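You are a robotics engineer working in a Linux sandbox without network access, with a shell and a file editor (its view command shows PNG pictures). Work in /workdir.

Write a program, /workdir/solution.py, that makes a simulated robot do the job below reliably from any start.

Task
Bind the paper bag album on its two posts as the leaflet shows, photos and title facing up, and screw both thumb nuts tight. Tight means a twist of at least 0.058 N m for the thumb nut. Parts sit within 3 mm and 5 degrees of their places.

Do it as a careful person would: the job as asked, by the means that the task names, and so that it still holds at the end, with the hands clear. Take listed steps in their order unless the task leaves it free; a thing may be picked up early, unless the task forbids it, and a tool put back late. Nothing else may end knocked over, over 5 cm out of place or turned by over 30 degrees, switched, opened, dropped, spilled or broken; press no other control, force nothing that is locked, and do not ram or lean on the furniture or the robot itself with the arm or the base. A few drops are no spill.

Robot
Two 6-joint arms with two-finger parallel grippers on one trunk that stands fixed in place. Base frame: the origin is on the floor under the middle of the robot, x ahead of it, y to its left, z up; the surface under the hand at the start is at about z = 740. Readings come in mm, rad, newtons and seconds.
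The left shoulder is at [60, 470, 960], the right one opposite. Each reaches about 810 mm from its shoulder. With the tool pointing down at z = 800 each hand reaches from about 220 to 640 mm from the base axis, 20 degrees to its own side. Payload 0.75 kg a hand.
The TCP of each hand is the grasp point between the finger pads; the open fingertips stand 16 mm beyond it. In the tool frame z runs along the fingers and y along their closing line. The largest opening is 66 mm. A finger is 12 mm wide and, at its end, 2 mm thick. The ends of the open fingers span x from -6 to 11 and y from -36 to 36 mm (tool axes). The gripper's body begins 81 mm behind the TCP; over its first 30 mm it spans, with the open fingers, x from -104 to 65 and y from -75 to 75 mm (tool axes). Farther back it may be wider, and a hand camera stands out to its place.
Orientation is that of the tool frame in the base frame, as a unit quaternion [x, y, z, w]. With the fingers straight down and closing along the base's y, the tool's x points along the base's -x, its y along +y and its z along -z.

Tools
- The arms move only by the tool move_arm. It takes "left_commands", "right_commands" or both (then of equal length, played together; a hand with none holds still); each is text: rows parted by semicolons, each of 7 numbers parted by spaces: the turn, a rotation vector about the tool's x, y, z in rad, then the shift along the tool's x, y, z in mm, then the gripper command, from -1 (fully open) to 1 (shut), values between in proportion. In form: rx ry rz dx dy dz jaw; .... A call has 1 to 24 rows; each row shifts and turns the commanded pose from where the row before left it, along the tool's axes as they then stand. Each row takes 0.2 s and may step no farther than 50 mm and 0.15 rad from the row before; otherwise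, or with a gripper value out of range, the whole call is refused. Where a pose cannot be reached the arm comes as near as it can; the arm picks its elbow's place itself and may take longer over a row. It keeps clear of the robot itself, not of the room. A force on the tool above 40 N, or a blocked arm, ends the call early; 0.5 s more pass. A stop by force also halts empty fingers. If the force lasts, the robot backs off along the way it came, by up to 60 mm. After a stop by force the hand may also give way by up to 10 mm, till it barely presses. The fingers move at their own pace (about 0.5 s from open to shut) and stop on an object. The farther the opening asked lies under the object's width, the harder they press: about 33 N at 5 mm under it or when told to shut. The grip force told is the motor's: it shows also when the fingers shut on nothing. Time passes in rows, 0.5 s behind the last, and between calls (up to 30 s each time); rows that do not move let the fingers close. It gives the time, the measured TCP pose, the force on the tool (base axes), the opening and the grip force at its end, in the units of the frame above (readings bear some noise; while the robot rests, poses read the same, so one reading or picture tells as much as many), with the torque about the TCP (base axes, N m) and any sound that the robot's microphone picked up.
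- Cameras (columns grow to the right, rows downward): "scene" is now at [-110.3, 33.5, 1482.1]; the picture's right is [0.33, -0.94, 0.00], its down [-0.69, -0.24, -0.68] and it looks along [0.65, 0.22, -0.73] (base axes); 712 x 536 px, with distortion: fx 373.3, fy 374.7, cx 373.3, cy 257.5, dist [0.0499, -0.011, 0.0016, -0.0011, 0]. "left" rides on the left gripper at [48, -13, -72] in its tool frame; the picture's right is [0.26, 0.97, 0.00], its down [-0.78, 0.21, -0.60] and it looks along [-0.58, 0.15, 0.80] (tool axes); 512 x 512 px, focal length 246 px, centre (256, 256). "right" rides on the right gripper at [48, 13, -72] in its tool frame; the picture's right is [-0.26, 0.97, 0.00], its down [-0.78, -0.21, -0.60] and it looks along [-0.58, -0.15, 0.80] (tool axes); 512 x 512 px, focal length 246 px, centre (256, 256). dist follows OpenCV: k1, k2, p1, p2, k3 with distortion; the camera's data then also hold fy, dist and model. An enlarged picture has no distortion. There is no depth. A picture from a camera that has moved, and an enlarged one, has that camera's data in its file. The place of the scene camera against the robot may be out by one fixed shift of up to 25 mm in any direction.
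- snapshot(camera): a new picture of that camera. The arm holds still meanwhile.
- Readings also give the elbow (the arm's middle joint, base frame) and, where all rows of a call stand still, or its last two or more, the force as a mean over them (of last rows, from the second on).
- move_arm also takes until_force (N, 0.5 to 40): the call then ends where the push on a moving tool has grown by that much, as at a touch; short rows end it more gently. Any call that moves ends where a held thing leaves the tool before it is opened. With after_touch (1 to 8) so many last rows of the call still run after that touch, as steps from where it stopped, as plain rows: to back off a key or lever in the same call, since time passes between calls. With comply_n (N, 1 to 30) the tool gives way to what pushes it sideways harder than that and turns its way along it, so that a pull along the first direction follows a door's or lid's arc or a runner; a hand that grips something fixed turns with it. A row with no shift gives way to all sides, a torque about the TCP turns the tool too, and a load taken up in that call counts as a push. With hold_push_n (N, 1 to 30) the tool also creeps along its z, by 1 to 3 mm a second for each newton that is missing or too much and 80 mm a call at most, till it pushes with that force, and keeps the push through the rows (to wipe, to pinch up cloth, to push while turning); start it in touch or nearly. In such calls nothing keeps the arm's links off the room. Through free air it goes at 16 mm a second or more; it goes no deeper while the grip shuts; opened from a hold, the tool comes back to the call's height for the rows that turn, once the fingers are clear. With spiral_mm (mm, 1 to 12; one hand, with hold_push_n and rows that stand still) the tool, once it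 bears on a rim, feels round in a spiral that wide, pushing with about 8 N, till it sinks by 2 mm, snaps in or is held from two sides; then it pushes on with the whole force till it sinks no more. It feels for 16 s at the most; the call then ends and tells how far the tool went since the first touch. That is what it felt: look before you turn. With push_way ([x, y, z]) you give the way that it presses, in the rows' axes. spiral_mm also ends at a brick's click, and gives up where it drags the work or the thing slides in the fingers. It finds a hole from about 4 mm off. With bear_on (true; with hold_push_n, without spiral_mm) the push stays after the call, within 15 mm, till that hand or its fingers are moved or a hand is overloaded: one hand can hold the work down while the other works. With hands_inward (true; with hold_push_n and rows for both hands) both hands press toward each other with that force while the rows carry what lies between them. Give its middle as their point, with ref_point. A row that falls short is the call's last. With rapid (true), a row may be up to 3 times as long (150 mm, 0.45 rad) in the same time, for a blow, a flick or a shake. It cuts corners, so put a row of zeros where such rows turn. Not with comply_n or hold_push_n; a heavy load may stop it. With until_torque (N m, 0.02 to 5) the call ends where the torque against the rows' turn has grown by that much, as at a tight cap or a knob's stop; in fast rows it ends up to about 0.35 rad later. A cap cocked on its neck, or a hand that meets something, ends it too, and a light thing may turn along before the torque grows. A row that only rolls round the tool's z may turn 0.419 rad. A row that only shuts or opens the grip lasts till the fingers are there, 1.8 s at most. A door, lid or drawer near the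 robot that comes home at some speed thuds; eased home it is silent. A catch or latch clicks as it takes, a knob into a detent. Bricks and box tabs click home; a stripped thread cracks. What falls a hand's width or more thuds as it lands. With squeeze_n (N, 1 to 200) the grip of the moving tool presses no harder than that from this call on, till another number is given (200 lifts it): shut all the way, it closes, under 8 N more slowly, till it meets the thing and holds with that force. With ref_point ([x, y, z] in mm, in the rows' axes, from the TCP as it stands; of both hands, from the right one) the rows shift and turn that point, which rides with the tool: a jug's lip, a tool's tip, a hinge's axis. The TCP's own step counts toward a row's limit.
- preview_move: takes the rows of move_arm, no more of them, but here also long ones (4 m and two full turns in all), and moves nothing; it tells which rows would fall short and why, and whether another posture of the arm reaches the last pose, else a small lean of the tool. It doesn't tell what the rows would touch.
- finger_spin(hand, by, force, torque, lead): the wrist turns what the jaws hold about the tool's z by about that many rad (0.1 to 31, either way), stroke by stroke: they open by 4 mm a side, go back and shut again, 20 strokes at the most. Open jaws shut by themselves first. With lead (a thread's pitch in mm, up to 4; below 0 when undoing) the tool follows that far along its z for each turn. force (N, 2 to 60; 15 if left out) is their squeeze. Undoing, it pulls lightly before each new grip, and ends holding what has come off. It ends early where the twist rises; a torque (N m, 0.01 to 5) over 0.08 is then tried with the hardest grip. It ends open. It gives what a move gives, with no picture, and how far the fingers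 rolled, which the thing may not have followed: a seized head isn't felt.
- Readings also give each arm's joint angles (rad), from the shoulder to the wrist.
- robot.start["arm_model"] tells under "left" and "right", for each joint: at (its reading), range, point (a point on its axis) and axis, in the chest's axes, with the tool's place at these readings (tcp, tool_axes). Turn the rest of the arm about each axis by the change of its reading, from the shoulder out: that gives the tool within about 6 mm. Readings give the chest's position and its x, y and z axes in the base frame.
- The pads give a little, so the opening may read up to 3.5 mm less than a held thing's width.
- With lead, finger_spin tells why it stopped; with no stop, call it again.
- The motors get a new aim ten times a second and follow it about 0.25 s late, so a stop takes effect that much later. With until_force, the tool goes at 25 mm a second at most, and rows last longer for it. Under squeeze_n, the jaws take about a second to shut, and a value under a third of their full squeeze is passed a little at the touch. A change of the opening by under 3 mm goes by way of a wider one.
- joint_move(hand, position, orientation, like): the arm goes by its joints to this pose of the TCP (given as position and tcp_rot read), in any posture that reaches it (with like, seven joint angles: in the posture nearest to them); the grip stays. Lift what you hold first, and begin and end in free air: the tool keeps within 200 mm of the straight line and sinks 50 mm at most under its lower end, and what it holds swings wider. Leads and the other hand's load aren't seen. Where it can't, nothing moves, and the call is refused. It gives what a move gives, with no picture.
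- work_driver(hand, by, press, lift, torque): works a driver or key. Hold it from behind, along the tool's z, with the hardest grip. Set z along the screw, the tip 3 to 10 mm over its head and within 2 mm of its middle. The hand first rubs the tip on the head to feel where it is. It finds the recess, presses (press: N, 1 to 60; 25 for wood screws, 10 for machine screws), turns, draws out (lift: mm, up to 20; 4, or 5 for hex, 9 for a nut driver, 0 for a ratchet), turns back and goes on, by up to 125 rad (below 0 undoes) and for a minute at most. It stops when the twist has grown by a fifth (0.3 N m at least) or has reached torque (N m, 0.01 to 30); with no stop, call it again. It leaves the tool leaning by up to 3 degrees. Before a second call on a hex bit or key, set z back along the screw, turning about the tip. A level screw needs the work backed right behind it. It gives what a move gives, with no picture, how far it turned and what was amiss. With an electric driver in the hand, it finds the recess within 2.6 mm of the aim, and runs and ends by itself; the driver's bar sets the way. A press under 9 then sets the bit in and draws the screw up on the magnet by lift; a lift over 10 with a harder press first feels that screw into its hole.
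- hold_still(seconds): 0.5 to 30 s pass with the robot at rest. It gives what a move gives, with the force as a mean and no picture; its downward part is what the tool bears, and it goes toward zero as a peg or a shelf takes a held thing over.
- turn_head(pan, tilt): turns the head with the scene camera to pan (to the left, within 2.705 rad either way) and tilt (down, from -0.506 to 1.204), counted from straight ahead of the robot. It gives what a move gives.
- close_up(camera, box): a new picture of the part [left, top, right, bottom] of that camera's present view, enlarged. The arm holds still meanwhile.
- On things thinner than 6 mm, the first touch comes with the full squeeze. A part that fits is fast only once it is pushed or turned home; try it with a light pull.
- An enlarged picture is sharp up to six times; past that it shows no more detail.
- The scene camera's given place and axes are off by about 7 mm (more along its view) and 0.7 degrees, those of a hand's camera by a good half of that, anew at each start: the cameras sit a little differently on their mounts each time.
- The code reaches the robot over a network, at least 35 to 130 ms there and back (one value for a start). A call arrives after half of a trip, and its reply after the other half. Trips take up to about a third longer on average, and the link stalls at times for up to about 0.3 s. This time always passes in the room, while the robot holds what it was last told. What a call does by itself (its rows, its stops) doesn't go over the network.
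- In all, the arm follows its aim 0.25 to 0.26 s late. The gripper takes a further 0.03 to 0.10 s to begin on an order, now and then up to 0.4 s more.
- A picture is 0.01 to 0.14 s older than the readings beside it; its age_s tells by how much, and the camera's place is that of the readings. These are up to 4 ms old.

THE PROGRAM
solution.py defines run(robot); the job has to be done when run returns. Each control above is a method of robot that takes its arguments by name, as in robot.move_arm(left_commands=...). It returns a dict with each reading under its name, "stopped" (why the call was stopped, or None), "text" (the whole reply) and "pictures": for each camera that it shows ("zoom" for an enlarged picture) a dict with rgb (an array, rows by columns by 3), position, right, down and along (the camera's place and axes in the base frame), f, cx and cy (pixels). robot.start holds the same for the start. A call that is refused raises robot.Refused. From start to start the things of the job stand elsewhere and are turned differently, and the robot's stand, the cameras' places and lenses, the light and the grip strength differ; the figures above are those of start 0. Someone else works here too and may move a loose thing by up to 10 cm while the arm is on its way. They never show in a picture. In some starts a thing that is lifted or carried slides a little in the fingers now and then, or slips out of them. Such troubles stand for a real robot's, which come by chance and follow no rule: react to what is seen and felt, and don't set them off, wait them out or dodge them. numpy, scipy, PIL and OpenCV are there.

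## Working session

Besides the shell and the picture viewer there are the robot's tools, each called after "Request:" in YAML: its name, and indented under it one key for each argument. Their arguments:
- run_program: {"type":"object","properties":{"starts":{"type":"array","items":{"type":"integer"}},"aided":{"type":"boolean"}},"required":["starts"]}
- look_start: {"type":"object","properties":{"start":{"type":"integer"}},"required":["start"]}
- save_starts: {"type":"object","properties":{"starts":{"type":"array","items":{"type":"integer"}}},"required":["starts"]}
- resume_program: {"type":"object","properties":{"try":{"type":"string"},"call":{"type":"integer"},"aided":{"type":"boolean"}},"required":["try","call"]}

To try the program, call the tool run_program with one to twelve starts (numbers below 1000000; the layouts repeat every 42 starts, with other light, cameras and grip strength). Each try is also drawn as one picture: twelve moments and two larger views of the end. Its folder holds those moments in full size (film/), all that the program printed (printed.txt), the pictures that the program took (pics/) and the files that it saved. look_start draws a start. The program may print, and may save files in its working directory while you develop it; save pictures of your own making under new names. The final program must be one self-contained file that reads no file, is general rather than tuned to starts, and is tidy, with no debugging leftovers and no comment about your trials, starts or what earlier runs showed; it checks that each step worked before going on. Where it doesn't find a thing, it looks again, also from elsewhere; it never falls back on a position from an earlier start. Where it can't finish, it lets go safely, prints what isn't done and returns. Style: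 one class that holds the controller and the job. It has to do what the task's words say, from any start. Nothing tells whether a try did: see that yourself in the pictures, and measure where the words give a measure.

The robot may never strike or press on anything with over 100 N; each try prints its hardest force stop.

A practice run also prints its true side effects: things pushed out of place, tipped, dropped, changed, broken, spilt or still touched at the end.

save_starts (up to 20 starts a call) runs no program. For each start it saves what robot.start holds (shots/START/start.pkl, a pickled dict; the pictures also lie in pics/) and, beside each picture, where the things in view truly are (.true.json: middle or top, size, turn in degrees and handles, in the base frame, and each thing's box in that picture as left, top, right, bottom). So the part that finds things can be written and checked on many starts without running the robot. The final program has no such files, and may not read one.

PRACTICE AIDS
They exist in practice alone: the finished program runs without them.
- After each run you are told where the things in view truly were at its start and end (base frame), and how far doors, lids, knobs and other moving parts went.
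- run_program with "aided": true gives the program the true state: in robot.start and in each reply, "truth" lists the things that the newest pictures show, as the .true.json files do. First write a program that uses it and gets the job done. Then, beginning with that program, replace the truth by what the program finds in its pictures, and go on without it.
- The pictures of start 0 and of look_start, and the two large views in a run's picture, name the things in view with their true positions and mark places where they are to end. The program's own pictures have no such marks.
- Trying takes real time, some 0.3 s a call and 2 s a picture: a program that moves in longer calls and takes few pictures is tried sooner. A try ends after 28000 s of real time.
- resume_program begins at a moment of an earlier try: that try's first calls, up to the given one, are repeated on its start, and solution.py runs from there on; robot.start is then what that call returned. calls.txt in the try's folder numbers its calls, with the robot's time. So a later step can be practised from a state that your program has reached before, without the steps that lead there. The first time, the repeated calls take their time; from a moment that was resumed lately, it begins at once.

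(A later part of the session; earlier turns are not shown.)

```bash
cd /workdir; cat src/50_grip.py src/60_hold.py src/70_sheets.py src/75_loose.py
```

```text
# Half sizes. A strip's and a nut's own frame lies in its middle, z up, a strip's x along it.
STRIP, NUT = np.array([55.0, 8.0, 2.0]), np.array([9.0, 9.0, 6.5])
#FUNC
def part(kind, middle, axes=np.eye(3)):
    return SimpleNamespace(kind=kind, middle=np.array(middle, float), axes=axes)


def bounds(thing):
    """An upright box round a strip or a nut."""
    if thing.kind == 'nut':
        return box(thing.middle, [9, 9, 9 - 2.5 * thing.axes[2, 2] ** 8])
    return box(thing.middle, STRIP + 55 * abs(thing.axes[2, 0]) * Z, np.arctan2(thing.axes[1, 0], thing.axes[0, 0]))
class Part:
    # -------------------------------------------------------- choosing a grip

    @staticmethod
    def grips(kind):
        """Ways to hold a strip or a nut: its middle and axes in the tool's frame, how awkward each is,
        and how much more so for setting it on the posts, when the camera has to see it well."""
        pad = np.array([3.5, 0, 16])
        if kind == 'strip':
            tilt, skew, along = lattice(np.radians([-48, -40, -32, -24, -16, -8, 0, 8, 16, 24, 30, 35, 39]),
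                                        [-0.6, -0.3, 0, 0.3, 0.6], np.arange(-48, 49, 12)).T
            axes = about(Y, -tilt) @ about(X, np.pi) @ about(Z, skew)
            up = axes[..., 2]
            middle = pad - (3.5 * abs(up[:, :1]) - 2) * up - along[:, None] * axes[..., 0]
            awkward = abs(tilt) * 2 + abs(skew) * 25 + (along / 30) ** 2
            blind = np.where((tilt > -0.45) & (abs(along) < 40) & (skew == 0), abs(tilt - 0.35) * 5, np.inf)
            return SimpleNamespace(middle=middle, axes=axes, awkward=awkward, blind=blind, opening=23 + 12 * abs(skew))
        tilts = [-135, -130, -55, -45, -37, -30, -20, -10, 0, 10, 20, 25, 30, 35, 39, 130, 140, 150, 165, 180, -165, -150]
        tilt, aside = lattice(np.radians(tilts), [-2.5, 0, 2.5]).T
        return SimpleNamespace(middle=pad - 3.5 * Z + aside[:, None] * X, axes=about(Y, -tilt) @ about(X, np.pi),
                               awkward=abs(tilt) + abs(aside), opening=np.full(len(tilt), 25.0),
                               blind=np.where(abs(tilt - 0.45) < 0.3, abs(tilt - 0.55) * 9, np.inf))

    def reach_cost(self, arm, tcp, axes, opening, without=()):
        """How awkward these tool poses are, with the way down to them; infinite where they can't be had."""
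        shape, tcp, axes = tcp.shape[:-1], tcp.reshape(-1, 3), axes.reshape(-1, 3, 3)
        low, high = self.solve(arm, tcp + 1.5 * Z, axes), self.solve(arm, tcp + 35 * Z, axes)
        margin = np.minimum(np.minimum(low, high) - JOINT_LOW, JOINT_HIGH - np.maximum(low, high))
        cost = (np.maximum(1 - margin / [0.3, 0.3, 0.6, 0.4, 0.3, 0.4], 0) ** 2).sum(1) * 8
        good = np.nonzero((margin > [0.1, 0.05, 0.1, 0.1, 0.1, 0.1]).all(1))[0]
        for q, room in ((low, 0), (high, 3)):
            good = good[self.clearance(arm, q[good], opening, without, mate_at=PARKED) > room]
        return np.where(np.isin(np.arange(len(cost)), good), cost, np.inf).reshape(shape)

    def ways_to_hold(self, thing, grips, without):
        """For each arm and grip, the cost of holding a thing that lies so, and the best of its like poses."""
        first, count = thing.axes, 2 if thing.kind == 'strip' else 36
        if thing.kind == 'nut' and abs(first[2, 2]) < 0.97:
            first, count = frame(first[:, 2], np.cross(Z, first[:, 2])), 2
        alike = first @ about(Z, np.arange(count) * 2 * np.pi / count)
        tool = alike @ grips.axes.transpose(0, 2, 1)[:, None]
        tcp = thing.middle - apply(tool, grips.middle[:, None])
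        cost = np.full((2, *tcp.shape[:2]), np.inf)
        for opening in np.unique(grips.opening):
            some = grips.opening == opening
            cost[:, some] = [self.reach_cost(arm, tcp[some], tool[some], opening, without) for arm in self.arms]
        return cost.min(-1), alike[cost.argmin(-1)]

    def resting_places(self, kind, without):
        """Poses on the free mat in which a thing may be put down to be gripped anew."""
        spots = lattice(np.arange(-130, 131, 20), np.arange(-130, 311, 20), [MAT + 2])
        others = self.obstacles(['board', 'table', *without])
        room = distances(spots, others)
        chosen = []
        for spot in spots[np.argsort(-room)][:(room > 30).sum()]:
            if all(norm(spot - other) > 75 for other in chosen):
                chosen.append(spot)
        for x, y, _ in chosen:
            for yaw in np.arange(8) * np.pi / 8:
                if kind == 'strip':
                    thing = part(kind, [x, y, MAT + STRIP[2]], about(Z, yaw))
                    line = thing.middle + np.linspace(-55, 55, 12)[:, None] * thing.axes[:, 0]
                    if distances(line, others).min() > 20 and (abs(line[:, :2]) < BOARD).all():
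                        yield thing
                else:
                    yield part(kind, [x, y, MAT + NUT[0]], about(Z, 2 * yaw) @ about(Y, np.pi / 2))
            if kind == 'nut':
                yield part(kind, [x, y, MAT + NUT[2]])

    def plan_carry(self, name, goal, halts=2):
        """The first leg of the best way to bring a loose thing to a goal pose, with halts to change the grip."""
        thing = self.loose[name]
        grips = self.grips(thing.kind)
        take, taken = self.ways_to_hold(thing, grips, [name])
        give, given = self.ways_to_hold(goal, grips, [name, 'post0', 'post1'])
        take, give = take + grips.awkward, give + grips.blind
        stops, total, which = [(goal, give, given)], take + give, np.zeros(take.shape, int)
        if total.min() > 10 and halts:
            some = np.unique([np.argsort(cost, axis=1)[:, :10] for cost in (take, give + grips.awkward)])
            some = np.arange(take.shape[1]) if halts > 1 and thing.kind == 'nut' and thing.axes[2, 2] < 0.9 else some
            grips = SimpleNamespace(**{key: values[some] for key, values in vars(grips).items()})
            take, taken, stops = take[:, some], taken[:, some], [(goal, give[:, some], given[:, some])]
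            stops += [(place, *self.ways_to_hold(place, grips, [name])) for place in self.resting_places(thing.kind, [name])]
            hold = np.array([cost for _, cost, _ in stops])
            rest = np.r_[0, np.full(len(stops) - 1, np.inf)]
            for _ in range(halts):
                rest[1:] = 7 + (hold[1:] + grips.awkward + (hold + rest[:, None, None]).min(0)).min((1, 2))
            total, which = take + (hold + rest[:, None, None]).min(0), (hold + rest[:, None, None]).argmin(0)
        side, grip = np.unravel_index(total.argmin(), total.shape)
        place, _, placed = stops[which[side, grip]]
        return SimpleNamespace(cost=total.min(), name=name, arm=self.arms[side], opening=grips.opening[grip],
                               held=part(thing.kind, grips.middle[grip], grips.axes[grip]), final=place is goal,
                               taken=changed(thing, axes=taken[side, grip]), placed=changed(place, axes=placed[side, grip]))
PAD = np.array([3.5, 0.0, 12.0])
# How far a held part may be from where it is thought to be: along its own axes, then about them.
SLACK = {'sheet': np.array([3, 3, 0.8, 0.025, 0.025, 0.1]), 'strip': np.array([4, 0.5, 0.8, 0.04, 0.07, 0.02])}
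#FUNC
def tool_for(thing, held):
    """The tool's pose that gives a held thing this pose."""
    axes = thing.axes @ held.axes.T
    return thing.middle - axes @ held.middle, axes


def corners(kind):
    """Points on a part's outline, in its own frame."""
    if kind == 'sheet':
        return lattice(np.linspace(-58, 58, 7), np.linspace(-115, 11, 7), [-3, 3])
    return lattice(np.linspace(-55, 55, 8), [-8, 8], [-2]) if kind == 'strip' else lattice([-7, 7], [-7, 7], [-6, 6])
class Part:
    # ------------------------------------------------------------ held things

    def carried(self, arm):
        """The pose of what the hand holds."""
        tcp, axes = self.pose(arm)
        return part(arm.held.kind, tcp + axes @ arm.held.middle, axes @ arm.held.axes)

    def attach(self, arm, thing):
        """Notes that the hand holds a thing that has this pose now."""
        tcp, axes = self.pose(arm)
        arm.held = part(thing.kind, (thing.middle - tcp) @ axes, axes.T @ thing.axes)
        arm.load = arm.held.middle + corners(thing.kind) @ arm.held.axes.T

    def width(self, arm):
        return self.now[arm.name + '_grip_width']

    def grasp(self, arm, force):
        """Shuts the fingers and gives the width of what they hold."""
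        arm.gripped = self.set_jaws(arm, 0, 1, squeeze_n=force)
        return arm.gripped

    def ungrasp(self, arm, width):
        arm.held = arm.load = None
        self.set_jaws(arm, width, 1)

    def fix_load(self, arm, eye, reach=8):
        """Finds how the held sheet or strip lies in the fingers, by the camera of the given arm."""
        thing, (tcp, axes) = self.carried(arm), self.pose(arm)
        for reach, slack in ((reach, 1), (45 if thing.kind == 'sheet' else 22, 3)):
            view = self.zoom(eye, holes(thing), reach + 5)
            seen, fit = self.see_holes(view, thing, tcp + axes @ PAD, SLACK[thing.kind] * slack, reach)
            if fit > 0.3:
                return self.attach(arm, seen)
        raise Trouble('the holes of the held %s were not seen' % thing.kind)

    def seat(self, kind, z, tilt=0.0):
        """The pose of a sheet or a strip with its holes round the posts."""
        along = self.posts[1] - self.posts[0]
        return part(kind, [*self.posts.mean(0)[:2], z], about(Z, np.arctan2(along[1], along[0])) @ about(X, -tilt))

    def align(self, arm, goal, **limits):
        return self.settle(arm, goal.middle, goal.axes @ arm.held.axes.T, arm.held.middle, **limits)

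    def lower(self, arm, z):
        """Lowers the held part's middle to a height by the shoulder."""
        return self.sink(arm, arm.held.middle, self.carried(arm).middle[2] - z)
#FUNC
class Part:
    # ------------------------------------------------------- pages and cover

    def plan_sheet(self, slot):
        """A sheet as it stands in the rack, and how the right hand holds it best: by its free corner."""
        arm, cover = self.right, slot == 4
        sheet = part('sheet', [SLOTS[slot], RACK, 770 if cover else 767], np.stack([Y, -Z, -X], 1))
        slant, side = lattice(np.radians(np.arange(35, 81, 5)), [1, -1]).T
        axes = frame(np.outer(np.sin(slant), Y) - np.outer(np.cos(slant), Z), np.outer(side, X))
        tcp = sheet.middle + [0, -45 if cover else -42, 103 if cover else 100] + 0 * axes[..., 2]
        grips = [part('sheet', (sheet.middle - p) @ R, R.T @ sheet.axes) for p, R in zip(tcp, axes)]
        seat = self.seat('sheet', TIPS - 4, 0.12)
        over, turned = map(np.array, zip(*[tool_for(seat, grip) for grip in grips]))
        cost = (self.reach_cost(arm, tcp, axes, 28, ['sheet%d' % slot]) + self.reach_cost(arm, over, turned, 12, ['stack'])
                + self.reach_cost(arm, over - 45 * turned[..., 2], turned, 12) + 3 * abs(slant - 1.05) - side)
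        return sheet, grips[cost.argmin()]

    def watch_posts(self):
        """Sets the left camera over the posts, measures them and tells what lies uppermost between them."""
        for distance, leeway in ((175, 0.3), (210, 0.8), (150, 0.6)):
            posture = self.viewpoint(self.left, self.posts, distance, unit(Z + 0.25 * Y), leeway, ('post0', 'post1'))
            if posture is not None:
                self.travel(self.left, posture)
                self.look(self.left)
                uppermost = self.fix_posts(self.left)
                if uppermost:
                    return uppermost
        raise Trouble('the posts were not seen')

    def fix_posts(self, eye):
        view = self.zoom(eye, self.posts, 14)
        posts, fit = self.see_posts(view, 4)
        if fit < 0.25:
            return None
        self.posts = posts
        spine = posts.mean(0) + lattice(np.arange(-25, 26, 5), [-2, 0, 2], [self.top - TIPS])
        tints = cv2.remap(tint_of(view), project(view, spine)[None].astype(np.float32), None, cv2.INTER_LINEAR)[0]
        kinds = np.where(tints[:, 1] < -0.3, 'page', np.where(tints[:, 0] > 0.17, 'cover', 'strip'))
        return max(('page', 'cover', 'strip'), key=lambda kind: (kinds == kind).sum())

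    def draw_sheet(self, slot):
        """Takes a sheet out of the rack."""
        arm, (sheet, grip) = self.right, self.plan_sheet(slot)
        tcp, axes = tool_for(sheet, grip)
        self.set_jaws(arm, 30, 1)
        self.travel(arm, self.solve(arm, tcp - 50 * axes[:, 2], axes))
        self.look(arm)
        self.glide(arm, tcp, axes, pace=0.5)
        self.settle(arm, tcp, axes, np.zeros(3), 1.2, (-2, 2), tries=2)
        if not 0.8 < self.grasp(arm, 200) < 11:
            raise Trouble('no sheet was gripped')
        del self.things['sheet%d' % slot]
        self.attach(arm, sheet)
        self.glide(arm, tcp + 30 * Z, axes, pace=0.3)
        self.glide(arm, tcp + (50 if slot == 4 else 140) * Z, axes, pace=0.7)

    def thread(self, arm, eye, tilt):
        """Brings the holes of the held part over the posts and onto them."""
        kind = arm.held.kind
        for attempt in range(5):
            goal = self.seat(kind, TIPS + 1, tilt)
            self.align(arm, goal, within=2.5, above=(5, 12), tries=3)
            self.fix_load(arm, eye)
            self.align(arm, goal, within=0.7, above=(2.5, 11))
            self.lower(arm, TIPS - 2)
            self.glide(arm, *tool_for(self.seat(kind, TIPS - 5, tilt), arm.held), pace=0.1, learn=False)
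            self.fix_load(arm, eye)
            miss = holes(self.carried(arm)) - self.posts
            if (norm(miss[:, :2]) < 3.5).all() and (miss[:, 2] < 1).all():
                return
            self.glide(arm, *tool_for(self.seat(kind, TIPS + 8, tilt), arm.held), pace=0.2, learn=False)
        raise Trouble('the holes did not go onto the posts')

    def add_layer(self):
        self.top += 4
        self.things['stack'] = block((-18, 98), (-64, 64), self.top + 3)

    def bind_sheet(self, slot):
        arm, tilt = self.right, 0.15 if slot == 4 else 0.1
        if arm.held is None:
            self.draw_sheet(slot)
        tcp, axes = tool_for(self.seat('sheet', TIPS + 24, tilt), arm.held)
        self.travel(arm, self.solve(arm, tcp - 14 * Y, axes))
        self.look(self.left)
        self.fix_load(arm, self.left, 25)
        self.thread(arm, self.left, tilt)
        self.ungrasp(arm, 14)
        tcp, axes = self.pose(arm)
        self.glide(arm, tcp - 45 * axes[:, 2], axes, pace=0.4)
        if self.fix_posts(self.left) != ('cover' if slot == 4 else 'page'):
            raise Trouble('a sheet does not lie on the posts')
        self.add_layer()
#FUNC
class Part:
    # ----------------------------------------------------------- loose things

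    def choose(self, kind, goal):
        """The plan for the loose thing of this kind that is easiest to bring to a goal."""
        for halts in (0, 2):
            plan = min((self.plan_carry(name, goal, halts) for name in self.known(kind)), key=lambda plan: plan.cost)
            if plan.cost < 10:
                break
        if not np.isfinite(plan.cost):
            raise Trouble('no %s can be reached' % kind)
        return plan

    def approach(self, plan):
        """Brings the open hand over a loose thing and looks whether it still lies there."""
        arm, strip = plan.arm, plan.held.kind == 'strip'
        self.park(self.other(arm))
        self.set_jaws(arm, plan.opening, 1)
        tcp, axes = tool_for(plan.taken, plan.held)
        self.travel(arm, self.solve(arm, tcp + 35 * Z, axes))
        self.look(arm)
        view = self.zoom(arm, self.outline_of(self.eye(arm), plan.taken)[:, 0], 12)
        seen, fit, share = self.see_loose(view, plan.taken, 5 if strip else 3, 0.06 * strip, [plan.name])
        if share < 0.3:
            return True
        plan.taken = seen
        if strip:
            return fit > 0.45 and self.is_white(view, seen)
        return fit > 0.28 and (norm(at_height(view, self.brass(view), seen.middle[2]) - seen.middle) < 10).any()

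    def take(self, plan):
        """Grips a loose thing and lifts it."""
        arm, thing, point = plan.arm, plan.taken, plan.held.middle
        tcp, axes = tool_for(thing, plan.held)
        self.glide(arm, tcp + 16 * Z, axes, pace=0.4)
        self.settle(arm, thing.middle + 16 * Z, axes, point, 1.5, (-4, 4), tries=2)
        self.glide(arm, tcp + 2 * Z, axes, pace=0.2)
        self.settle(arm, thing.middle, axes, point, 1.5, (0, 6), (0.04, 0.04, 0.03), tries=2)
        self.sink(arm, point, self.slopes(arm, point)[1][2] - thing.middle[2] + (thing.kind == 'strip'))
        if not 12 < self.grasp(arm, 14) < 23:
            self.release(arm, plan.opening)
            return False
        self.attach(arm, thing)
        arm.held.middle[1] = point[1]
        del self.loose[plan.name]
        self.glide(arm, tcp + 35 * Z, axes, pace=0.4)
        return True

    def release(self, arm, width):
        """Opens the fingers and lifts them clear."""
        self.ungrasp(arm, width)
        tcp, _ = self.pose(arm)
        self.glide(arm, tcp + (35 if tcp[2] < 800 else max(890 - tcp[2], 25)) * Z, pace=0.5)

    def put_down(self, arm, place):
        tcp, axes = tool_for(place, arm.held)
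        self.travel(arm, self.solve(arm, tcp + 35 * Z, axes))
        self.look(arm)
        self.glide(arm, tcp + 3 * Z, axes, pace=0.3)
        self.lower(arm, place.middle[2] - 0.5)
        self.release(arm, 26)

    def fetch(self, kind, goal, needed):
        """Takes a strip or a nut in a grip that suits the goal; gives the arm and the pose to give the thing there."""
        for attempt in range(8):
            if attempt or len(self.known(kind)) < needed or kind == 'nut':
                self.search(kind, needed)
            plan = self.choose(kind, goal)
            if not (self.approach(plan) and self.take(plan)):
                del self.loose[plan.name]
            elif plan.final:
                return plan.arm, plan.placed
            else:
                self.put_down(plan.arm, plan.placed)
        raise Trouble('no %s could be taken' % kind)

    def bind_strip(self, needed):
        arm, placed = self.fetch('strip', self.seat('strip', TIPS - 4), needed)
        if placed.axes[0, 0] < 0:
            self.attach(arm, changed(self.carried(arm), axes=self.carried(arm).axes @ about(Z, np.pi)))
        self.travel(arm, self.solve(arm, *tool_for(self.seat('strip', TIPS + 16), arm.held)))
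        self.look(arm)
        self.thread(arm, arm, 0)
        self.glide(arm, *tool_for(self.seat('strip', min(self.top + 8, TIPS - 6)), arm.held), pace=0.25, learn=False)
        self.release(arm, 24)
        if arm is self.right:
            self.park(arm)
        if self.watch_posts() != 'strip':
            raise Trouble('a strip does not lie on the posts')
        self.add_layer()
```

```bash
cd /workdir; cat src/80_nuts.py src/90_job.py solution.py dev/devbot.py dev/build.py dev/sv.py
```

```text
# The height of a nut's middle when it rests on a post's tip, and when it has sunk to the thread.
PERCHED, STARTED = TIPS + 6.5, TIPS + 2.8
#FUNC
class Part:
    # --------------------------------------------------------------- the nuts

    def fix_post(self, view, index):
        tip = self.posts[index]
        pixels, fit = self.sightings(view, self.post_outline(view, tip, TIPS - self.top), tip, 3.5, 1)
        if fit.sum() < 0.25:
            raise Trouble('a post was not seen')
        self.posts[index] = at_height(view, pixels[0], TIPS)

    def fix_nut(self, arm, view):
        """Finds where the held nut is, by the hand's own camera."""
        nut, found = self.carried(arm), []
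        view = shrunk(view, 2)
        for rise in np.arange(-3.0, 3.1):
            guess = changed(nut, middle=nut.middle + rise * unit(view.p - nut.middle))
            pixels, fit = self.sightings(view, self.outline_of(view, guess), guess.middle, 6, 1)
            found += [(worth - 0.004 * rise ** 2, at_height(view, pixel, guess.middle[2])) for pixel, worth in zip(pixels, fit)]
        fit, middle = max(found, key=lambda each: each[0], default=(0, None))
        if fit < 0.2:
            raise Trouble('the held nut was not seen')
        self.attach(arm, changed(nut, middle=middle))
        return fit

    def set_nut(self, arm, index, axes):
        """Lowers the held nut onto a post, till it rests on the thread."""
        back = -17 * unit((axes @ arm.held.axes.T)[:, 0] * [1, 1, 0])

        def over(z, aside=0):
            return part('nut', np.r_[self.posts[index, :2], z] + aside, axes)

        self.travel(arm, self.solve(arm, *tool_for(over(PERCHED + 14, back), arm.held)))
        for attempt in range(5):
            self.look(arm)
            self.align(arm, over(PERCHED, back), within=2.5, above=(4, 10), tries=2)
            view = self.zoom(arm, [self.posts[index], self.carried(arm).middle], 15)
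            self.fix_post(view, index)
            self.fix_nut(arm, view)
            self.align(arm, over(PERCHED), within=0.6, above=(2.5, 9), tries=8)
            self.lower(arm, STARTED - 0.5)
            self.lower(arm, STARTED - 1.5)
            self.fix_nut(arm, self.zoom(arm, [self.carried(arm).middle], 15))
            miss = self.carried(arm).middle - over(STARTED).middle
            self.say('  nut miss', miss)
            if norm(miss[:2]) < 1.3 and miss[2] < 2.2:
                return self.release(arm, 28)
            self.glide(arm, self.pose(arm)[0] + 12 * Z, pace=0.2, learn=False)
        raise Trouble('a nut did not go onto its post')

    def plan_stroke(self, index):
        """The arm and the tool's axes along the handiest stroke that turns a nut down."""
        middle, held = np.r_[self.posts[index, :2], STARTED - 1], PAD + 0.5 * Z
        step, found = np.pi / 36, []
        for tilt in np.radians([0, 10, -10, 20, -20, 28, -28, 36, -36, 44, -44, -51]):
            axes = about(Z, -step * np.arange(108)) @ about(X, np.pi) @ about(Y, tilt)
            for arm in self.arms:
                cost = self.reach_cost(arm, middle - axes @ held, axes, 30, ['post%d' % index])
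                cost[1:][abs(np.diff(self.solve(arm, middle - axes @ held, axes), axis=0)).max(1) > 0.25] = np.inf
                for length in range(8, 31, 2):
                    worst = np.lib.stride_tricks.sliding_window_view(cost, length + 1).max(1)
                    first = worst.argmin()
                    found.append((np.log(length) - 1.2 * abs(tilt) - 0.12 * worst[first], arm, axes[first:first + length + 1]))
        worth, arm, axes = max(found, key=lambda each: each[0])
        if not np.isfinite(worth):
            raise Trouble('a nut cannot be turned from anywhere')
        return arm, axes, held

    def twist(self, arm):
        """The torque with which the hand turns a nut down."""
        axes = self.pose(arm)[1]
        return np.dot(self.now[arm.name + '_ft_torque'], axes[:, 2]) / axes[2, 2]

    def turn_nut(self, arm, index, axes, held, force):
        """One stroke: grips the nut, turns it, opens and goes back."""
        middle = np.r_[self.posts[index, :2], STARTED - 1]
        self.settle(arm, middle, axes[0], held, 2.0, (-1.5, 1.5), (0.06, 0.06, 0.2), 3)
        if not 13 < self.grasp(arm, force) < 21:
            raise Trouble('a nut is not on its post')
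        e0 = self.slopes(arm, held)[1] - middle; t0 = self.twist(arm)
        self.follow(arm, self.solve(arm, middle - 1.0 * Z - axes[1:] @ held, axes[1:]), 0.8, learn=False)
        twist = self.twist(arm)
        self.say('  stroke F%d w%.1f' % (force, arm.gripped), e0, self.slopes(arm, held)[1] - middle, 'tw %.3f %.3f' % (t0, twist),
                 'Tz %.2f' % self.now[arm.name + '_ft_torque'][2], 'lag', 1000 * (self.joints(arm) - arm.aim)[3:], self.now.get('sound') or '')
        self.set_jaws(arm, 29, 1)
        self.follow(arm, self.solve(arm, middle - axes[-2::-1] @ held, axes[-2::-1]))
        return twist

    def start_turning(self, index):
        arm, axes, held = self.plan_stroke(index)
        self.say('stroke', arm.name, len(axes) * 5 - 5, axes[0][:, 2])
        self.park(self.other(arm))
        self.set_jaws(arm, 29, 1)
        tcp = np.r_[self.posts[index, :2], STARTED - 1] - axes[0] @ held
        self.travel(arm, self.solve(arm, tcp + 30 * Z, axes[0]))
        self.look(arm)
        self.glide(arm, tcp + 16 * Z, axes[0], pace=0.4)
        self.settle(arm, tcp + 16 * Z, axes[0], np.zeros(3), 1.5, (-3, 3), tries=2)
        self.glide(arm, tcp, axes[0], pace=0.2)
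        return arm, axes, held
#FUNC
class Part:
    # ----------------------------------------------------------------- the job

    def prepare(self):
        """Finds the board and what lies on it, and learns how the arms stand to it."""
        self.things['table'] = block((200, 900), (-900, 900), 890)
        for arm in self.arms:
            self.take_up(arm)
        for arm in self.arms:
            self.park(arm)
        origin = self.find_board()
        for arm in self.arms:
            arm.state[ORIGIN] = origin
        self.furnish(origin)
        self.slots = self.order_of_slots()
        self.survey()
        for arm in (self.right, self.left):
            self.park(self.other(arm))
            self.calibrate(arm)
        self.watch_posts()
import sys,traceback; sys.path.insert(0,'/workdir/dev')
from devbot import *
def run(robot):
    b=Dev(robot); b.trueB()
    try:
      b.prepare(); b.say('origin',b.left.state[ORIGIN]-b.B,b.right.state[ORIGIN]-b.B,b.slots)
      for i,slot in enumerate(b.slots):
        b.say('SHEET',slot); b.bind_sheet(slot)
        if slot<4: b.say('STRIP'); b.bind_strip(4-i)
      b.check('stack')
      for i in (1,0):
        b.say('NUT',i); arm,placed=b.fetch('nut',part('nut',[*b.posts[i,:2],STARTED]),1+i)
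        b.set_nut(arm,i,placed.axes); b.things['post%d'%i]=box([*b.posts[i,:2],850],[9,9,10]); b.check('nut%d'%i); b.show_true('nut')
        arm,axes,held=b.start_turning(i); n=int(5.5*72/(len(axes)-1))
        for F in [8]*n+([8,8,12,12,17,17,25,25,200,200] if i==0 else [8,8]): b.turn_nut(arm,i,axes,held,F)
        b.release(arm,29); b.scene_zoom([30,0,830],90); b.show_true('nut')
    except Trouble as e: b.say('TROUBLE',traceback.format_exc()[-600:]); b.scene_zoom([0,0,780],300); print(e)
    finally: b.check('end')
import sys,pickle,os,time
from core import *
from PIL import Image
np.set_printoptions(precision=2,suppress=True,linewidth=200)
D=np.radians
class Dev(AlbumBinder):
    def __init__(s,robot,resume=None):
        s.n=0; s.log=[]; s.truth=robot.start.get('truth'); s.out=open('out.txt','w',buffering=1)
        if resume:
            s.__dict__.update(pickle.load(open(resume,'rb'))); s.robot=robot
            if 'left_position' in robot.start: s.now=robot.start
        else: super().__init__(robot)
    def say(s,*a): print(s.n,*a,file=s.out)
    def call(s,control,**k):
        r=super().call(control,**k); s.n+=1
        if r.get('truth'): s.truth=r['truth']
        s.log.append((s.n,control,k,{a:b for a,b in r.items() if a!='pictures'},[(a.aim,a.state) for a in s.arms]))
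        if r.get('sound') or 'sound' in r['text'] or 'heard' in r['text']: s.say('SOUND',[l for l in r['text'].split('\n') if 'sound' in l or 'heard' in l])
        if r['stopped'] or 'reach' in r['text']: s.say('STOP',r['stopped'],r['text'][:200].replace('\n',' | '))
        return r
    def keep(s,view,name):
        pickle.dump(view,open('v%04d_%s.pkl'%(s.n,name),'wb')); return view
    def look(s,arm,*a,**k):
        s.surprise=-1; p0=s.pose(arm)[0]; v=super().look(arm,*a,**k); s.say('look',arm.name,v.fixed,'%.1f'%s.surprise,s.pose(arm)[0]-p0)
        v.q=s.joints(arm); v.tool=s.pose(arm); return s.keep(v,arm.name)
    def zoom(s,arm,*a,**k):
        v=super().zoom(arm,*a,**k); v.tool=s.pose(arm); return s.keep(v,arm.name+'z')
    def check(s,name):
        pickle.dump({k:v for k,v in s.__dict__.items() if k not in('robot','out','log')},open('ck_%s.pkl'%name,'wb')); s.say('CHECK',name); s.save()
    def save(s): pickle.dump(s.log,open('log.pkl','wb'))
    def true(s,name):
        return [dict(t,at=np.array(t['centre'])-s.B) for t in s.truth if name in t['name']]
    def aided_origin(s):
        B=[t for t in s.truth if 'board' in t['name']][0]['centre']; s.B=np.array([B[0],B[1],0.])
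        for a in s.arms: a.state[ORIGIN]=s.B-[1.5,0,0]; a.doubt[16,16]=a.doubt[17,17]=4
    def jump(s,arm,p,R,**k):
        q=s.solve(arm,np.array(p,float),R)
        if (q<JOINT_LOW).any() or (q>JOINT_HIGH).any(): s.say('LIMIT',p,q); return False
        return s.follow(arm,np.linspace(s.joints(arm),q,40)[1:],**k)
    def count_squares(s,v):
        p=v.p.copy(); r=super().count_squares(v); s.say('  squares',r,(v.p-p)/25.4); return r
    def scene(s,P): return s.keep(super().scene(P),'scene')
    def see_nut(s,*a):
        x=super().see_nut(*a); s.say('  see_nut',x and (x.middle,x.axes[:,2],round(x.worth,2))); return x
    def fix_nut(s,arm,v):
        m=arm.held.middle; f=super().fix_nut(arm,v); s.say('  held nut fit %.2f'%f,arm.held.middle-m); return f
    def fix_post(s,v,i):
        m=s.posts[i].copy(); super().fix_post(v,i); s.say('  post moved',s.posts[i]-m)
    def fix_posts(s,*a):
        r=super().fix_posts(*a); s.say('  uppermost',r); return r
    def survey(s):
        super().survey(); s.say('  survey',*['%s%s'%(t.kind[0],t.middle.round().astype(int).tolist()) for t in s.loose.values()])
    def choose(s,*a):
        p=super().choose(*a); s.say('  plan',p.name,p.arm.name,'%.1f'%p.cost,'final' if p.final else p.placed.middle,p.taken.middle,'tool',tool_for(p.taken,p.held)[1][:,2]); return p
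    def trueB(s):
        B=[t for t in s.truth if 'board' in t['name']][0]['centre']; s.B=np.array([B[0],B[1],0.])
    def state(s,arm,tag=''):
        p,R=s.pose(arm); n=arm.name
        s.say(tag,n,'t',s.now['t'],p,'z',R[:,2],'w',s.now[n+'_grip_width'],s.now[n+'_gripper_force'],'F',s.now[n+'_ft_force'])
    def scene_zoom(s,P,mm,name='scene'):
        c=s.view_of(s.robot.start['pictures']['scene']) if not hasattr(s,'scam') else s.scam
        s.scam=c
        u=project(c,np.array(P)+s.B); h=mm*c.f/norm(np.array(P)+s.B-c.p)
        v=s.view_of(s.call('close_up',camera='scene',box=[int(u[0]-h*1.33),int(u[1]-h),int(u[0]+h*1.33),int(u[1]+h)])['pictures']['zoom'])
        v.p=v.p-s.B; return s.keep(v,name)
    def why(s,arm,q,opening=None,without=()):
        keep=s.things,s.loose; th={**s.things,**{k:bounds(t) for k,t in s.loose.items()}}; out={}
        s.things={}; s.loose={}; base=out['mate']=s.clearance(arm,q,opening).min()
        for k in th:
            if k in without: continue
            s.things={k:th[k]}; c=s.clearance(arm,q,opening).min()
            if c<min(base,25): out[k]=c
        s.things,s.loose=keep
        return {k:round(float(v),1) for k,v in out.items()}
    def true_loose(s):
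        out=[]
        for t in s.true('strip'): out.append(part('strip',np.r_[t['at'][:2],np.mean(t['foot_top_z'])],about(Z,D(t['yaw']+90))))
        for t in s.true('nut'): out.append(part('nut',np.r_[t['at'][:2],np.mean(t['foot_top_z'])+(0.2 if t['tilt']==90 else 0)],about(Z,D(t['yaw']))@about(Y,D(t['tilt']))))
        return [o for o in out if o.middle[2]<800]
    def aided_survey(s):
        s.loose={'%s%d'%(t.kind,i):t for i,t in enumerate(s.true_loose())}
    def see_holes(s,view,thing,*a):
        t,fit=super().see_holes(view,thing,*a); s.say('  holes fit %.2f'%fit,'moved',(holes(t)-holes(thing)).ravel(),'rel',(holes(t)-s.posts).ravel()); return t,fit
    def see_posts(s,*a,**k):
        p,fit=super().see_posts(*a,**k); s.say('  posts fit %.2f'%fit,p[:,:2].ravel()); return p,fit
    def settle(s,*a,**k):
        n=s.n; e=super().settle(*a,**k); s.say('  settle %.2f in %d'%(e,s.n-n)); return e
    def set_jaws(s,arm,w,*a,**k):
        t=s.now['t']; r=super().set_jaws(arm,w,*a,**k); s.say('  jaws',w,'->',r,s.now[arm.name+'_gripper_force'],'dt %.1f'%(s.now['t']-t)); return r
    def show_true(s,name):
        s.say('  TRUE',[(t['at'].tolist(),t['yaw'],t['tilt'],t['foot_top_z']) for t in s.true(name) if abs(t['at'][0]-40)<70 and abs(t['at'][1])<90 and t['at'][2]>790])
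    def see_loose(s,view,thing,*a,**k):
        t,fit,share=super().see_loose(view,thing,*a,**k); s.say('  loose fit %.2f share %.2f'%(fit,share),t.middle,'moved',t.middle-thing.middle,'%.1f'%np.degrees(turn_of(t.axes@thing.axes.T)[2])); return t,fit,share
"""Joins /workdir/src into one file with one class."""
import glob,sys,re
def build():
    fs=sorted(glob.glob('/workdir/src/[0-9]*.py')); head=open(fs[0]).read(); body=[]; const=[]; func=[]; tail=''
    for f in fs[1:]:
        t=open(f).read(); pre,b=t.split('class Part:\n',1)
        if '#TAIL\n' in b: b,tail=b.split('#TAIL\n')
        c,_,fn=pre.partition('#FUNC\n')
        if c.strip(): const.append(c.strip('\n'))
        if fn.strip(): func.append(fn.strip('\n'))
        body.append(b.strip('\n'))
    head=head.replace('#CONST\n',''.join('\n'+c+'\n' for c in const)).replace('#FUNC\n',''.join('\n\n'+c+'\n' for c in func))
    return head+'\n\nclass AlbumBinder:\n    """Drives both arms and does the job with them."""\n\n'+'\n\n'.join(body)+'\n'+('\n\n'+tail.lstrip('\n') if tail else '')
if __name__=='__main__': open(sys.argv[1] if len(sys.argv)>1 else '/workdir/dev/core.py','w').write(build())
import sys,glob,pickle
sys.path.insert(0,'/workdir/dev')
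from show import *
run=glob.glob('/workdir/runs/%s*'%sys.argv[1])[0]
fs=[f for a in sys.argv[4:] for f in sorted(glob.glob(run+'/v%s*.pkl'%(a.zfill(4) if a.isdigit() else a)))]
tile([label(pickle.load(open(f,'rb')).rgb,f.split('/')[-1][1:-4]) for f in fs],int(sys.argv[2]),scale=float(sys.argv[3]))
```

```bash
cd /workdir; awk '/CHECK nut1/{f=1} f' runs/025_start1/out.txt | grep -v jaws | cut -c1-220 | head -70; echo ------; awk '/CHECK nut0/{f=1} f' runs/025_start9/out.txt | grep -v -e jaws -e settle | cut -c1-220 | head -70
```

```text
317 CHECK nut1
317   TRUE [([75.0, 52.0, 853.0], 127.0, 0, [846.0, 860.0])]
317 stroke left 150 [-0. -0. -1.]
322 look left True 0.4 [-0.23 -0.33  0.06]
323   settle 1.33 in 0
324   settle 0.35 in 0
327   stroke F8 w17.9 [-0.54 -0.08 -1.79] [-0.82 -0.24 -1.38] tw -0.000 0.040 Tz 0.04 lag [-5.33 -3.34  2.78] 
333   settle 0.28 in 3
336   stroke F8 w17.3 [ 0.09 -0.13  0.32] [ 0.01 -0.28 -0.13] tw 0.040 0.020 Tz 0.02 lag [-5.54 -7.32  8.78] 
340   settle 1.40 in 1
343   stroke F8 w17.3 [-0.11 -0.08  0.01] [-0.08 -0.24 -0.47] tw 0.010 0.001 Tz 0.00 lag [-2.57 -0.09  8.78] 
347   settle 1.41 in 1
350   stroke F8 w17.9 [ 0.1  -0.12  0.84] [ 0.69 -0.53  0.06] tw -0.001 -0.001 Tz 0.00 lag [-5.57 -7.16  4.78] 
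353   settle 1.91 in 0
356   stroke F8 w17.9 [-0.69  0.9   0.05] [ 1.42 -1.03  0.15] tw -0.000 0.050 Tz 0.05 lag [-5.51 -6.64  8.78] 
361   settle 1.72 in 2
364   stroke F8 w17.9 [-0.24 -0.    0.46] [ 1.29 -0.72  0.28] tw 0.000 0.041 Tz 0.04 lag [-2.97 -9.94  6.78] 
367   settle 1.97 in 0
370   stroke F8 w17.9 [-0.49  0.28  0.07] [ 0.86 -0.54  0.05] tw -0.000 0.040 Tz 0.04 lag [ -2.14 -13.72   4.78] 
373   settle 0.88 in 0
376   stroke F8 w17.9 [-0.89  0.06  0.15] [ 0.73 -0.92  0.69] tw 0.000 0.041 Tz 0.04 lag [ -2.54 -18.71   1.78] 
379   settle 1.24 in 0
382   stroke F8 w17.9 [-1.44  0.82  0.48] [ 1.13 -0.47  1.9 ] tw -0.039 0.020 Tz 0.02 lag [ -2.24 -14.35   2.78] 
386   settle 1.61 in 1
389   stroke F8 w17.6 [-0.96  0.86 -2.42] [-0.18 -0.42  0.96] tw -0.040 0.040 Tz 0.04 lag [ -2.56 -19.19  -0.22] 
392   settle 1.22 in 0
395   stroke F8 w17.9 [-0.78  0.84 -0.74] [ 0.7  -0.33  1.27] tw -0.051 0.020 Tz 0.02 lag [ -0.43 -20.86  -9.22] 
398   settle 1.46 in 0
401   stroke F8 w17.6 [-1.    0.52 -0.6 ] [0.03 0.27 1.67] tw -0.010 0.010 Tz 0.01 lag [ -0.58 -19.16  -5.22] 
405   settle 1.61 in 1
408   stroke F8 w17.3 [-1.36  0.89 -1.73] [-0.69  0.11  0.48] tw -0.001 0.030 Tz 0.03 lag [ -0.3  -23.8   -5.22] 
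414   settle 1.93 in 3
417   stroke F8 w16.6 [-1.87  1.88 -4.1 ] [-1.39 -0.01  1.43] tw -0.010 0.049 Tz 0.05 lag [  1.71 -15.96 -14.22] 
423   settle 1.88 in 3
426   stroke F8 w17.3 [-2.3   2.21 -5.01] [0.8  1.84 2.46] tw 0.020 0.009 Tz 0.01 lag [ -4.8  -20.76  -7.22] 
432   TRUE [([74.0, 56.0, 853.0], -137.0, 2, [846.0, 860.0])]
432 NUT 0
434   loose fit 0.13 share 0.74 [-195.32 -265.66  742.  ] moved [-0.9 -1.1  0. ] -1.3
434   loose fit 0.34 share 1.00 [-227.73 -246.91  742.  ] moved [-3.16 -3.16  0.  ] 1.3
434   loose fit 0.13 share 0.66 [-191.82 -246.73  742.  ] moved [1.53 2.04 0.  ] 0.8
434   loose fit 0.22 share 1.00 [-225.6  -229.22  742.  ] moved [-2.46 -0.9   0.  ] -3.4
434   loose fit 0.23 share 1.00 [-225.8  -223.37  742.  ] moved [ 2.   -2.23  0.  ] -3.0
434   loose fit 0.12 share 0.78 [-193.42 -215.64  742.  ] moved [-0.43 -2.04  0.  ] 3.4
434   loose fit 0.00 share 0.00 [ 228.72 -194.94  742.  ] moved [0. 0. 0.] 0.0
434   loose fit 0.42 share 0.57 [ 51.45 -73.18 760.  ] moved [2.   0.67 0.  ] 0.0
435   loose fit 0.00 share 0.00 [ 230.88 -139.62  742.  ] moved [0. 0. 0.] 0.0
435   loose fit 0.00 share 0.00 [232.67 -87.94 742.  ] moved [0. 0. 0.] 0.0
435   loose fit 0.00 share 0.00 [215.09 -75.37 742.  ] moved [0. 0. 0.] 0.0
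435   loose fit 0.00 share 0.00 [233.39 -71.07 742.  ] moved [0. 0. 0.] 0.0
435   loose fit 0.00 share 0.00 [234.11 -40.2  742.  ] moved [0. 0. 0.] 0.0
435   loose fit 0.07 share 0.15 [213.56 -19.22 742.  ] moved [-3.32 -3.06  0.  ] -0.4
435   loose fit 0.17 share 1.00 [ 89.59 -22.08 845.  ] moved [-0.23  1.33  0.  ] 0.9
435   loose fit 0.00 share 0.00 [218.67  -3.95 742.  ] moved [0. 0. 0.] 0.0
435   loose fit 0.00 share 0.00 [219.03  10.76 742.  ] moved [0. 0. 0.] 0.0
435   loose fit 0.00 share 0.00 [219.39  13.27 742.  ] moved [0. 0. 0.] 0.0
435   loose fit 0.18 share 1.00 [-228.     28.04  742.  ] moved [-2.   -0.67  0.  ] 3.2
435   loose fit 0.00 share 0.00 [219.75  25.84 742.  ] moved [0. 0. 0.] 0.0
435   loose fit 0.30 share 1.00 [-227.9   46.2  742. ] moved [-1.54  0.26  0.  ] 2.4
435   loose fit 0.21 share 0.38 [204.01  62.9  742.  ] moved [-0.67 -1.33  0.  ] 1.3
435   loose fit 0.13 share 1.00 [-220.06   63.99  742.  ] moved [ 2.35 -0.61  0.  ] 3.2
435   loose fit 0.11 share 0.70 [-193.04   92.38  742.  ] moved [ 0.67 -0.21  0.  ] -2.5
436   survey n[-39, -43, 764] n[-36, -44, 767] n[-5, 34, 767] n[-14, -47, 850] n[-16, 30, 850] n[21, -11, 850] n[48, -50, 850] n[78, -27, 850] n[75, 33, 850]
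438 look left True 2.4 [-0.27 -0.17 -0.05]
439   see_nut (array([ -8.95, -47.62, 851.8 ]), array([1., 0., 0.]), np.float32(1.36))
441 look left True 6.3 [ 0.02 -0.03  0.22]
442   see_nut (array([ -7.07,  30.68, 766.8 ]), array([0., 1., 0.]), np.float32(1.34))
444 look left True 0.7 [ 0.16  0.25 -0.19]
445   see_nut None
447 look left True 1.3 [ 0.01 -0.15 -0.13]
448   see_nut None
------
617 CHECK nut0
617   TRUE [([4.0, 53.0, 853.0], 67.0, 0, [846.0, 860.0]), ([74.0, 53.0, 849.0], 178.0, 0, [842.0, 855.0])]
617 stroke left 50 [ 0.38 -0.45 -0.81]
621 look left True 3.1 [-0.15  0.01  0.12]
625   stroke F8 w16.7 [ 0.77 -0.5  -0.21] [-0.17 -1.25  0.49] tw -0.032 0.058 Tz 0.18 lag [ 0.79 -3.74 -0.67] 
632   stroke F8 w16.7 [-0.21 -0.   -0.58] [-0.01 -0.3  -0.25] tw -0.015 0.082 Tz 0.15 lag [-0.18 -7.12 -4.67] 
637   stroke F8 w17.1 [ 1.35 -0.55 -0.47] [-0.18 -0.62  0.19] tw -0.080 0.050 Tz 0.16 lag [ -0.8  -11.28  -5.67] 
642   stroke F8 w16.7 [-0.51  0.49  0.77] [ 0.49 -0.51  1.12] tw -0.069 0.023 Tz 0.15 lag [ 4.1  -6.54 -4.67] 
646   stroke F8 w16.7 [-0.1  -0.18  0.41] [0.49 0.09 1.15] tw -0.052 0.014 Tz 0.14 lag [ 1.75 -4.79 -4.67] 
650   stroke F8 w16.7 [-0.56  0.29  1.1 ] [ 0.52 -0.47  1.46] tw -0.009 0.120 Tz 0.20 lag [ 2.36 -4.59 -2.67] 
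654   stroke F8 w16.7 [-0.18  0.19  1.37] [ 0.26 -0.1   1.34] tw 0.023 -0.007 Tz 0.12 lag [ 2.95 -8.59 -4.67] 
658   stroke F8 w17.1 [0.23 0.21 0.07] [-0.08  0.34  0.64] tw -0.042 0.020 Tz 0.16 lag [ 0.06 -7.   -4.67] 
662   stroke F8 w17.1 [-0.45  0.2   0.23] [-0.01  0.61  0.79] tw -0.071 0.088 Tz 0.22 lag [-0.92  0.14 -0.67] 
666   stroke F8 w16.7 [-0.42 -0.57  1.34] [ 0.57 -0.74  1.39] tw -0.063 0.112 Tz 0.18 lag [ 3.46 -8.38 -2.67] 
670   stroke F8 w16.7 [-0.49 -0.06  0.38] [ 0.06 -0.37  0.8 ] tw -0.050 0.065 Tz 0.16 lag [-0.32 -3.6  -0.67] 
674   stroke F8 w17.1 [ 0.52 -0.33  0.25] [0.13 0.01 0.57] tw -0.031 0.011 Tz 0.17 lag [-0.28 -3.36 -0.67] 
678   stroke F8 w16.7 [-0.72  0.    1.27] [0.61 0.31 1.56] tw -0.014 -0.014 Tz 0.11 lag [-0.1   3.68 -2.67] 
682   stroke F8 w16.7 [-0.37 -0.22 -0.42] [ 0.44 -0.66 -0.06] tw 0.047 -0.012 Tz 0.11 lag [-2.15  3.48  4.33] 
686   stroke F8 w16.7 [-0.3  -0.01 -0.01] [ 0.56 -0.68  0.6 ] tw -0.061 0.020 Tz 0.15 lag [-1.87 -3.48 -0.67] 
690   stroke F8 w16.7 [-0.73  0.29  0.7 ] [ 0.83 -0.09  1.32] tw 0.026 0.062 Tz 0.19 lag [-0.37 -6.46  1.33] 
694   stroke F8 w17.1 [-0.12 -0.9   1.63] [ 0.57 -0.93  2.04] tw -0.008 0.056 Tz 0.15 lag [ 2.35 -5.17 -0.67] 
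698   stroke F8 w16.7 [-0.45 -0.47 -0.  ] [ 0.24 -0.39  0.45] tw -0.072 0.028 Tz 0.16 lag [-0.38 -6.16  1.33] 
702   stroke F8 w16.7 [-0.32 -0.05  0.12] [ 1.09 -0.26  0.37] tw 0.031 0.063 Tz 0.17 lag [-5.14  2.31  4.33] 
706   stroke F8 w16.7 [-0.1  -0.88  0.51] [ 0.44 -0.29  0.84] tw -0.055 -0.017 Tz 0.11 lag [-1.    2.42 -2.67] 
710   stroke F8 w16.7 [-0.17 -0.64  1.07] [ 0.6  -0.78  1.31] tw -0.060 0.008 Tz 0.13 lag [  0.49 -11.43  -0.67] 
714   stroke F8 w16.7 [-0.32  0.1   1.09] [-0.01  0.21  1.15] tw -0.035 0.083 Tz 0.20 lag [  1.93 -10.36  -5.67] 
718   stroke F8 w16.7 [-0.36  0.31  0.74] [-0.08 -0.65  1.03] tw 0.049 0.064 Tz 0.16 lag [  0.05 -11.64  -0.67] 
722   stroke F8 w16.7 [-0.7  -0.3  -0.64] [ 0.24  0.26 -0.25] tw 0.033 0.001 Tz 0.12 lag [-2.61 -1.61 -2.67] 
726   stroke F8 w16.7 [-1.14  0.65  0.59] [0.62 0.07 0.81] tw -0.095 0.025 Tz 0.13 lag [-5.53 -3.53  1.33] 
730   stroke F8 w17.1 [-0.68 -0.13 -0.79] [ 0.12  0.32 -0.63] tw -0.093 0.045 Tz 0.17 lag [ -2.01 -10.25  -2.67] 
734   stroke F8 w16.7 [-0.36 -0.26  0.78] [0.37 0.5  1.02] tw -0.032 -0.025 Tz 0.12 lag [ 0.76 -6.55 -2.67] 
738   stroke F8 w16.7 [-0.45  0.33 -0.8 ] [ 0.19  0.39 -0.26] tw -0.048 -0.004 Tz 0.13 lag [-3.19 -4.52 -4.67] 
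742   stroke F8 w16.7 [-1.01  0.08  0.65] [0.49 0.09 0.91] tw -0.072 -0.038 Tz 0.10 lag [ 1.91 -6.31 -5.67] 
746   stroke F8 w16.7 [ 0.07 -0.45 -0.32] [-0.19 -0.63  0.12] tw 0.026 0.061 Tz 0.14 lag [ -1.6  -11.56  -2.67] 
750   stroke F8 w16.7 [ 0.15 -0.36  0.28] [ 0.05 -0.72  0.9 ] tw -0.031 0.036 Tz 0.17 lag [  1.38 -10.82  -2.67] 
754   stroke F8 w16.7 [ 0.08 -0.46  0.98] [ 0.28 -1.1   1.4 ] tw -0.009 0.029 Tz 0.14 lag [-1.78 -3.14 -0.67] 
758   stroke F8 w16.7 [-0.42 -0.01  0.06] [ 0.98 -0.31  0.35] tw -0.079 0.088 Tz 0.15 lag [-1.73 -8.64 -2.67] 
762   stroke F8 w16.7 [-0.12  0.63 -0.01] [0.55 0.13 0.45] tw 0.007 0.083 Tz 0.00 lag [-2.46  3.8  -2.67] 
766   stroke F8 w16.7 [-0.21  0.51  0.38] [0.18 0.82 0.67] tw 0.032 0.088 Tz 0.19 lag [ 1.3  -6.73 -4.67] 
770   stroke F8 w16.7 [ 0.2  -0.19  0.46] [ 0.45 -0.77  0.77] tw 0.000 0.062 Tz 0.17 lag [ 5.86 -6.57 -7.67] 
774   stroke F8 w16.7 [-0.17 -0.21 -0.15] [ 0.17 -0.35 -0.17] tw -0.010 0.052 Tz 0.14 lag [  6.99 -11.55  -5.67] 
778   stroke F8 w16.7 [ 0.16 -0.58 -0.92] [-0.04 -0.88 -0.38] tw -0.020 0.025 Tz 0.13 lag [  1.87 -11.41  -2.67] 
782   stroke F8 w16.7 [ 0.41 -1.12  0.36] [ 0.24 -1.41  0.67] tw -0.008 0.017 Tz 0.14 lag [ 7.49 -4.67 -9.67] 
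786   stroke F8 w16.7 [0.23 0.12 0.16] [ 0.55 -0.23  0.23] tw -0.091 -0.000 Tz 0.12 lag [ 4.61 -8.27 -7.67] 
790   stroke F8 w16.7 [ 0.21 -0.64  0.73] [ 0.33 -0.69  1.06] tw -0.062 -0.006 Tz 0.12 lag [  5.43 -11.67  -7.67] 
794   stroke F12 w16.7 [-0.06 -0.02  0.55] [ 0.95 -0.66  0.73] tw -0.072 0.034 Tz 0.13 lag [ 3.58 -4.44 -5.67] 
798   stroke F12 w16.7 [ 0.28 -0.7   1.14] [ 1.08 -1.56  1.66] tw -0.033 0.050 Tz 0.13 lag [ 3.52  5.24 -0.67] 
802   stroke F17 w16.3 [ 0.47 -0.73  0.05] [ 0.9  -0.38  0.79] tw -0.069 0.053 Tz 0.16 lag [ 7.04 -6.53 -4.67] 
806   stroke F17 w16.3 [ 0.46 -1.34  1.07] [ 0.66 -1.13  1.58] tw 0.038 0.107 Tz 0.17 lag [ 6.2  -8.22 -4.67] 
811   stroke F25 w16.3 [ 0.5   0.27 -1.94] [ 1.16  0.22 -1.6 ] tw 0.044 0.004 Tz 0.11 lag [ 0.86  5.47 -5.67] 
815   stroke F25 w16.3 [-0.25  0.04  0.15] [0.82 0.3  0.5 ] tw -0.057 0.101 Tz 0.15 lag [ 4.25 -4.65 -4.67] 
819   stroke F200 w16.3 [ 0.46 -0.58  1.04] [ 0.79 -0.77  1.21] tw -0.054 0.161 Tz 0.26 lag [1.34 5.7  4.33] 
823   stroke F200 w16.3 [ 0.04 -0.18 -0.03] [ 0.93 -1.07  0.19] tw 0.047 0.383 Tz 0.47 lag [ 0.6   7.4  22.33] 
828   TRUE [([5.0, 52.0, 848.0], 17.0, 0, [842.0, 855.0]), ([75.0, 52.0, 849.0], 177.0, 0, [842.0, 855.0])]
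828 CHECK end
```

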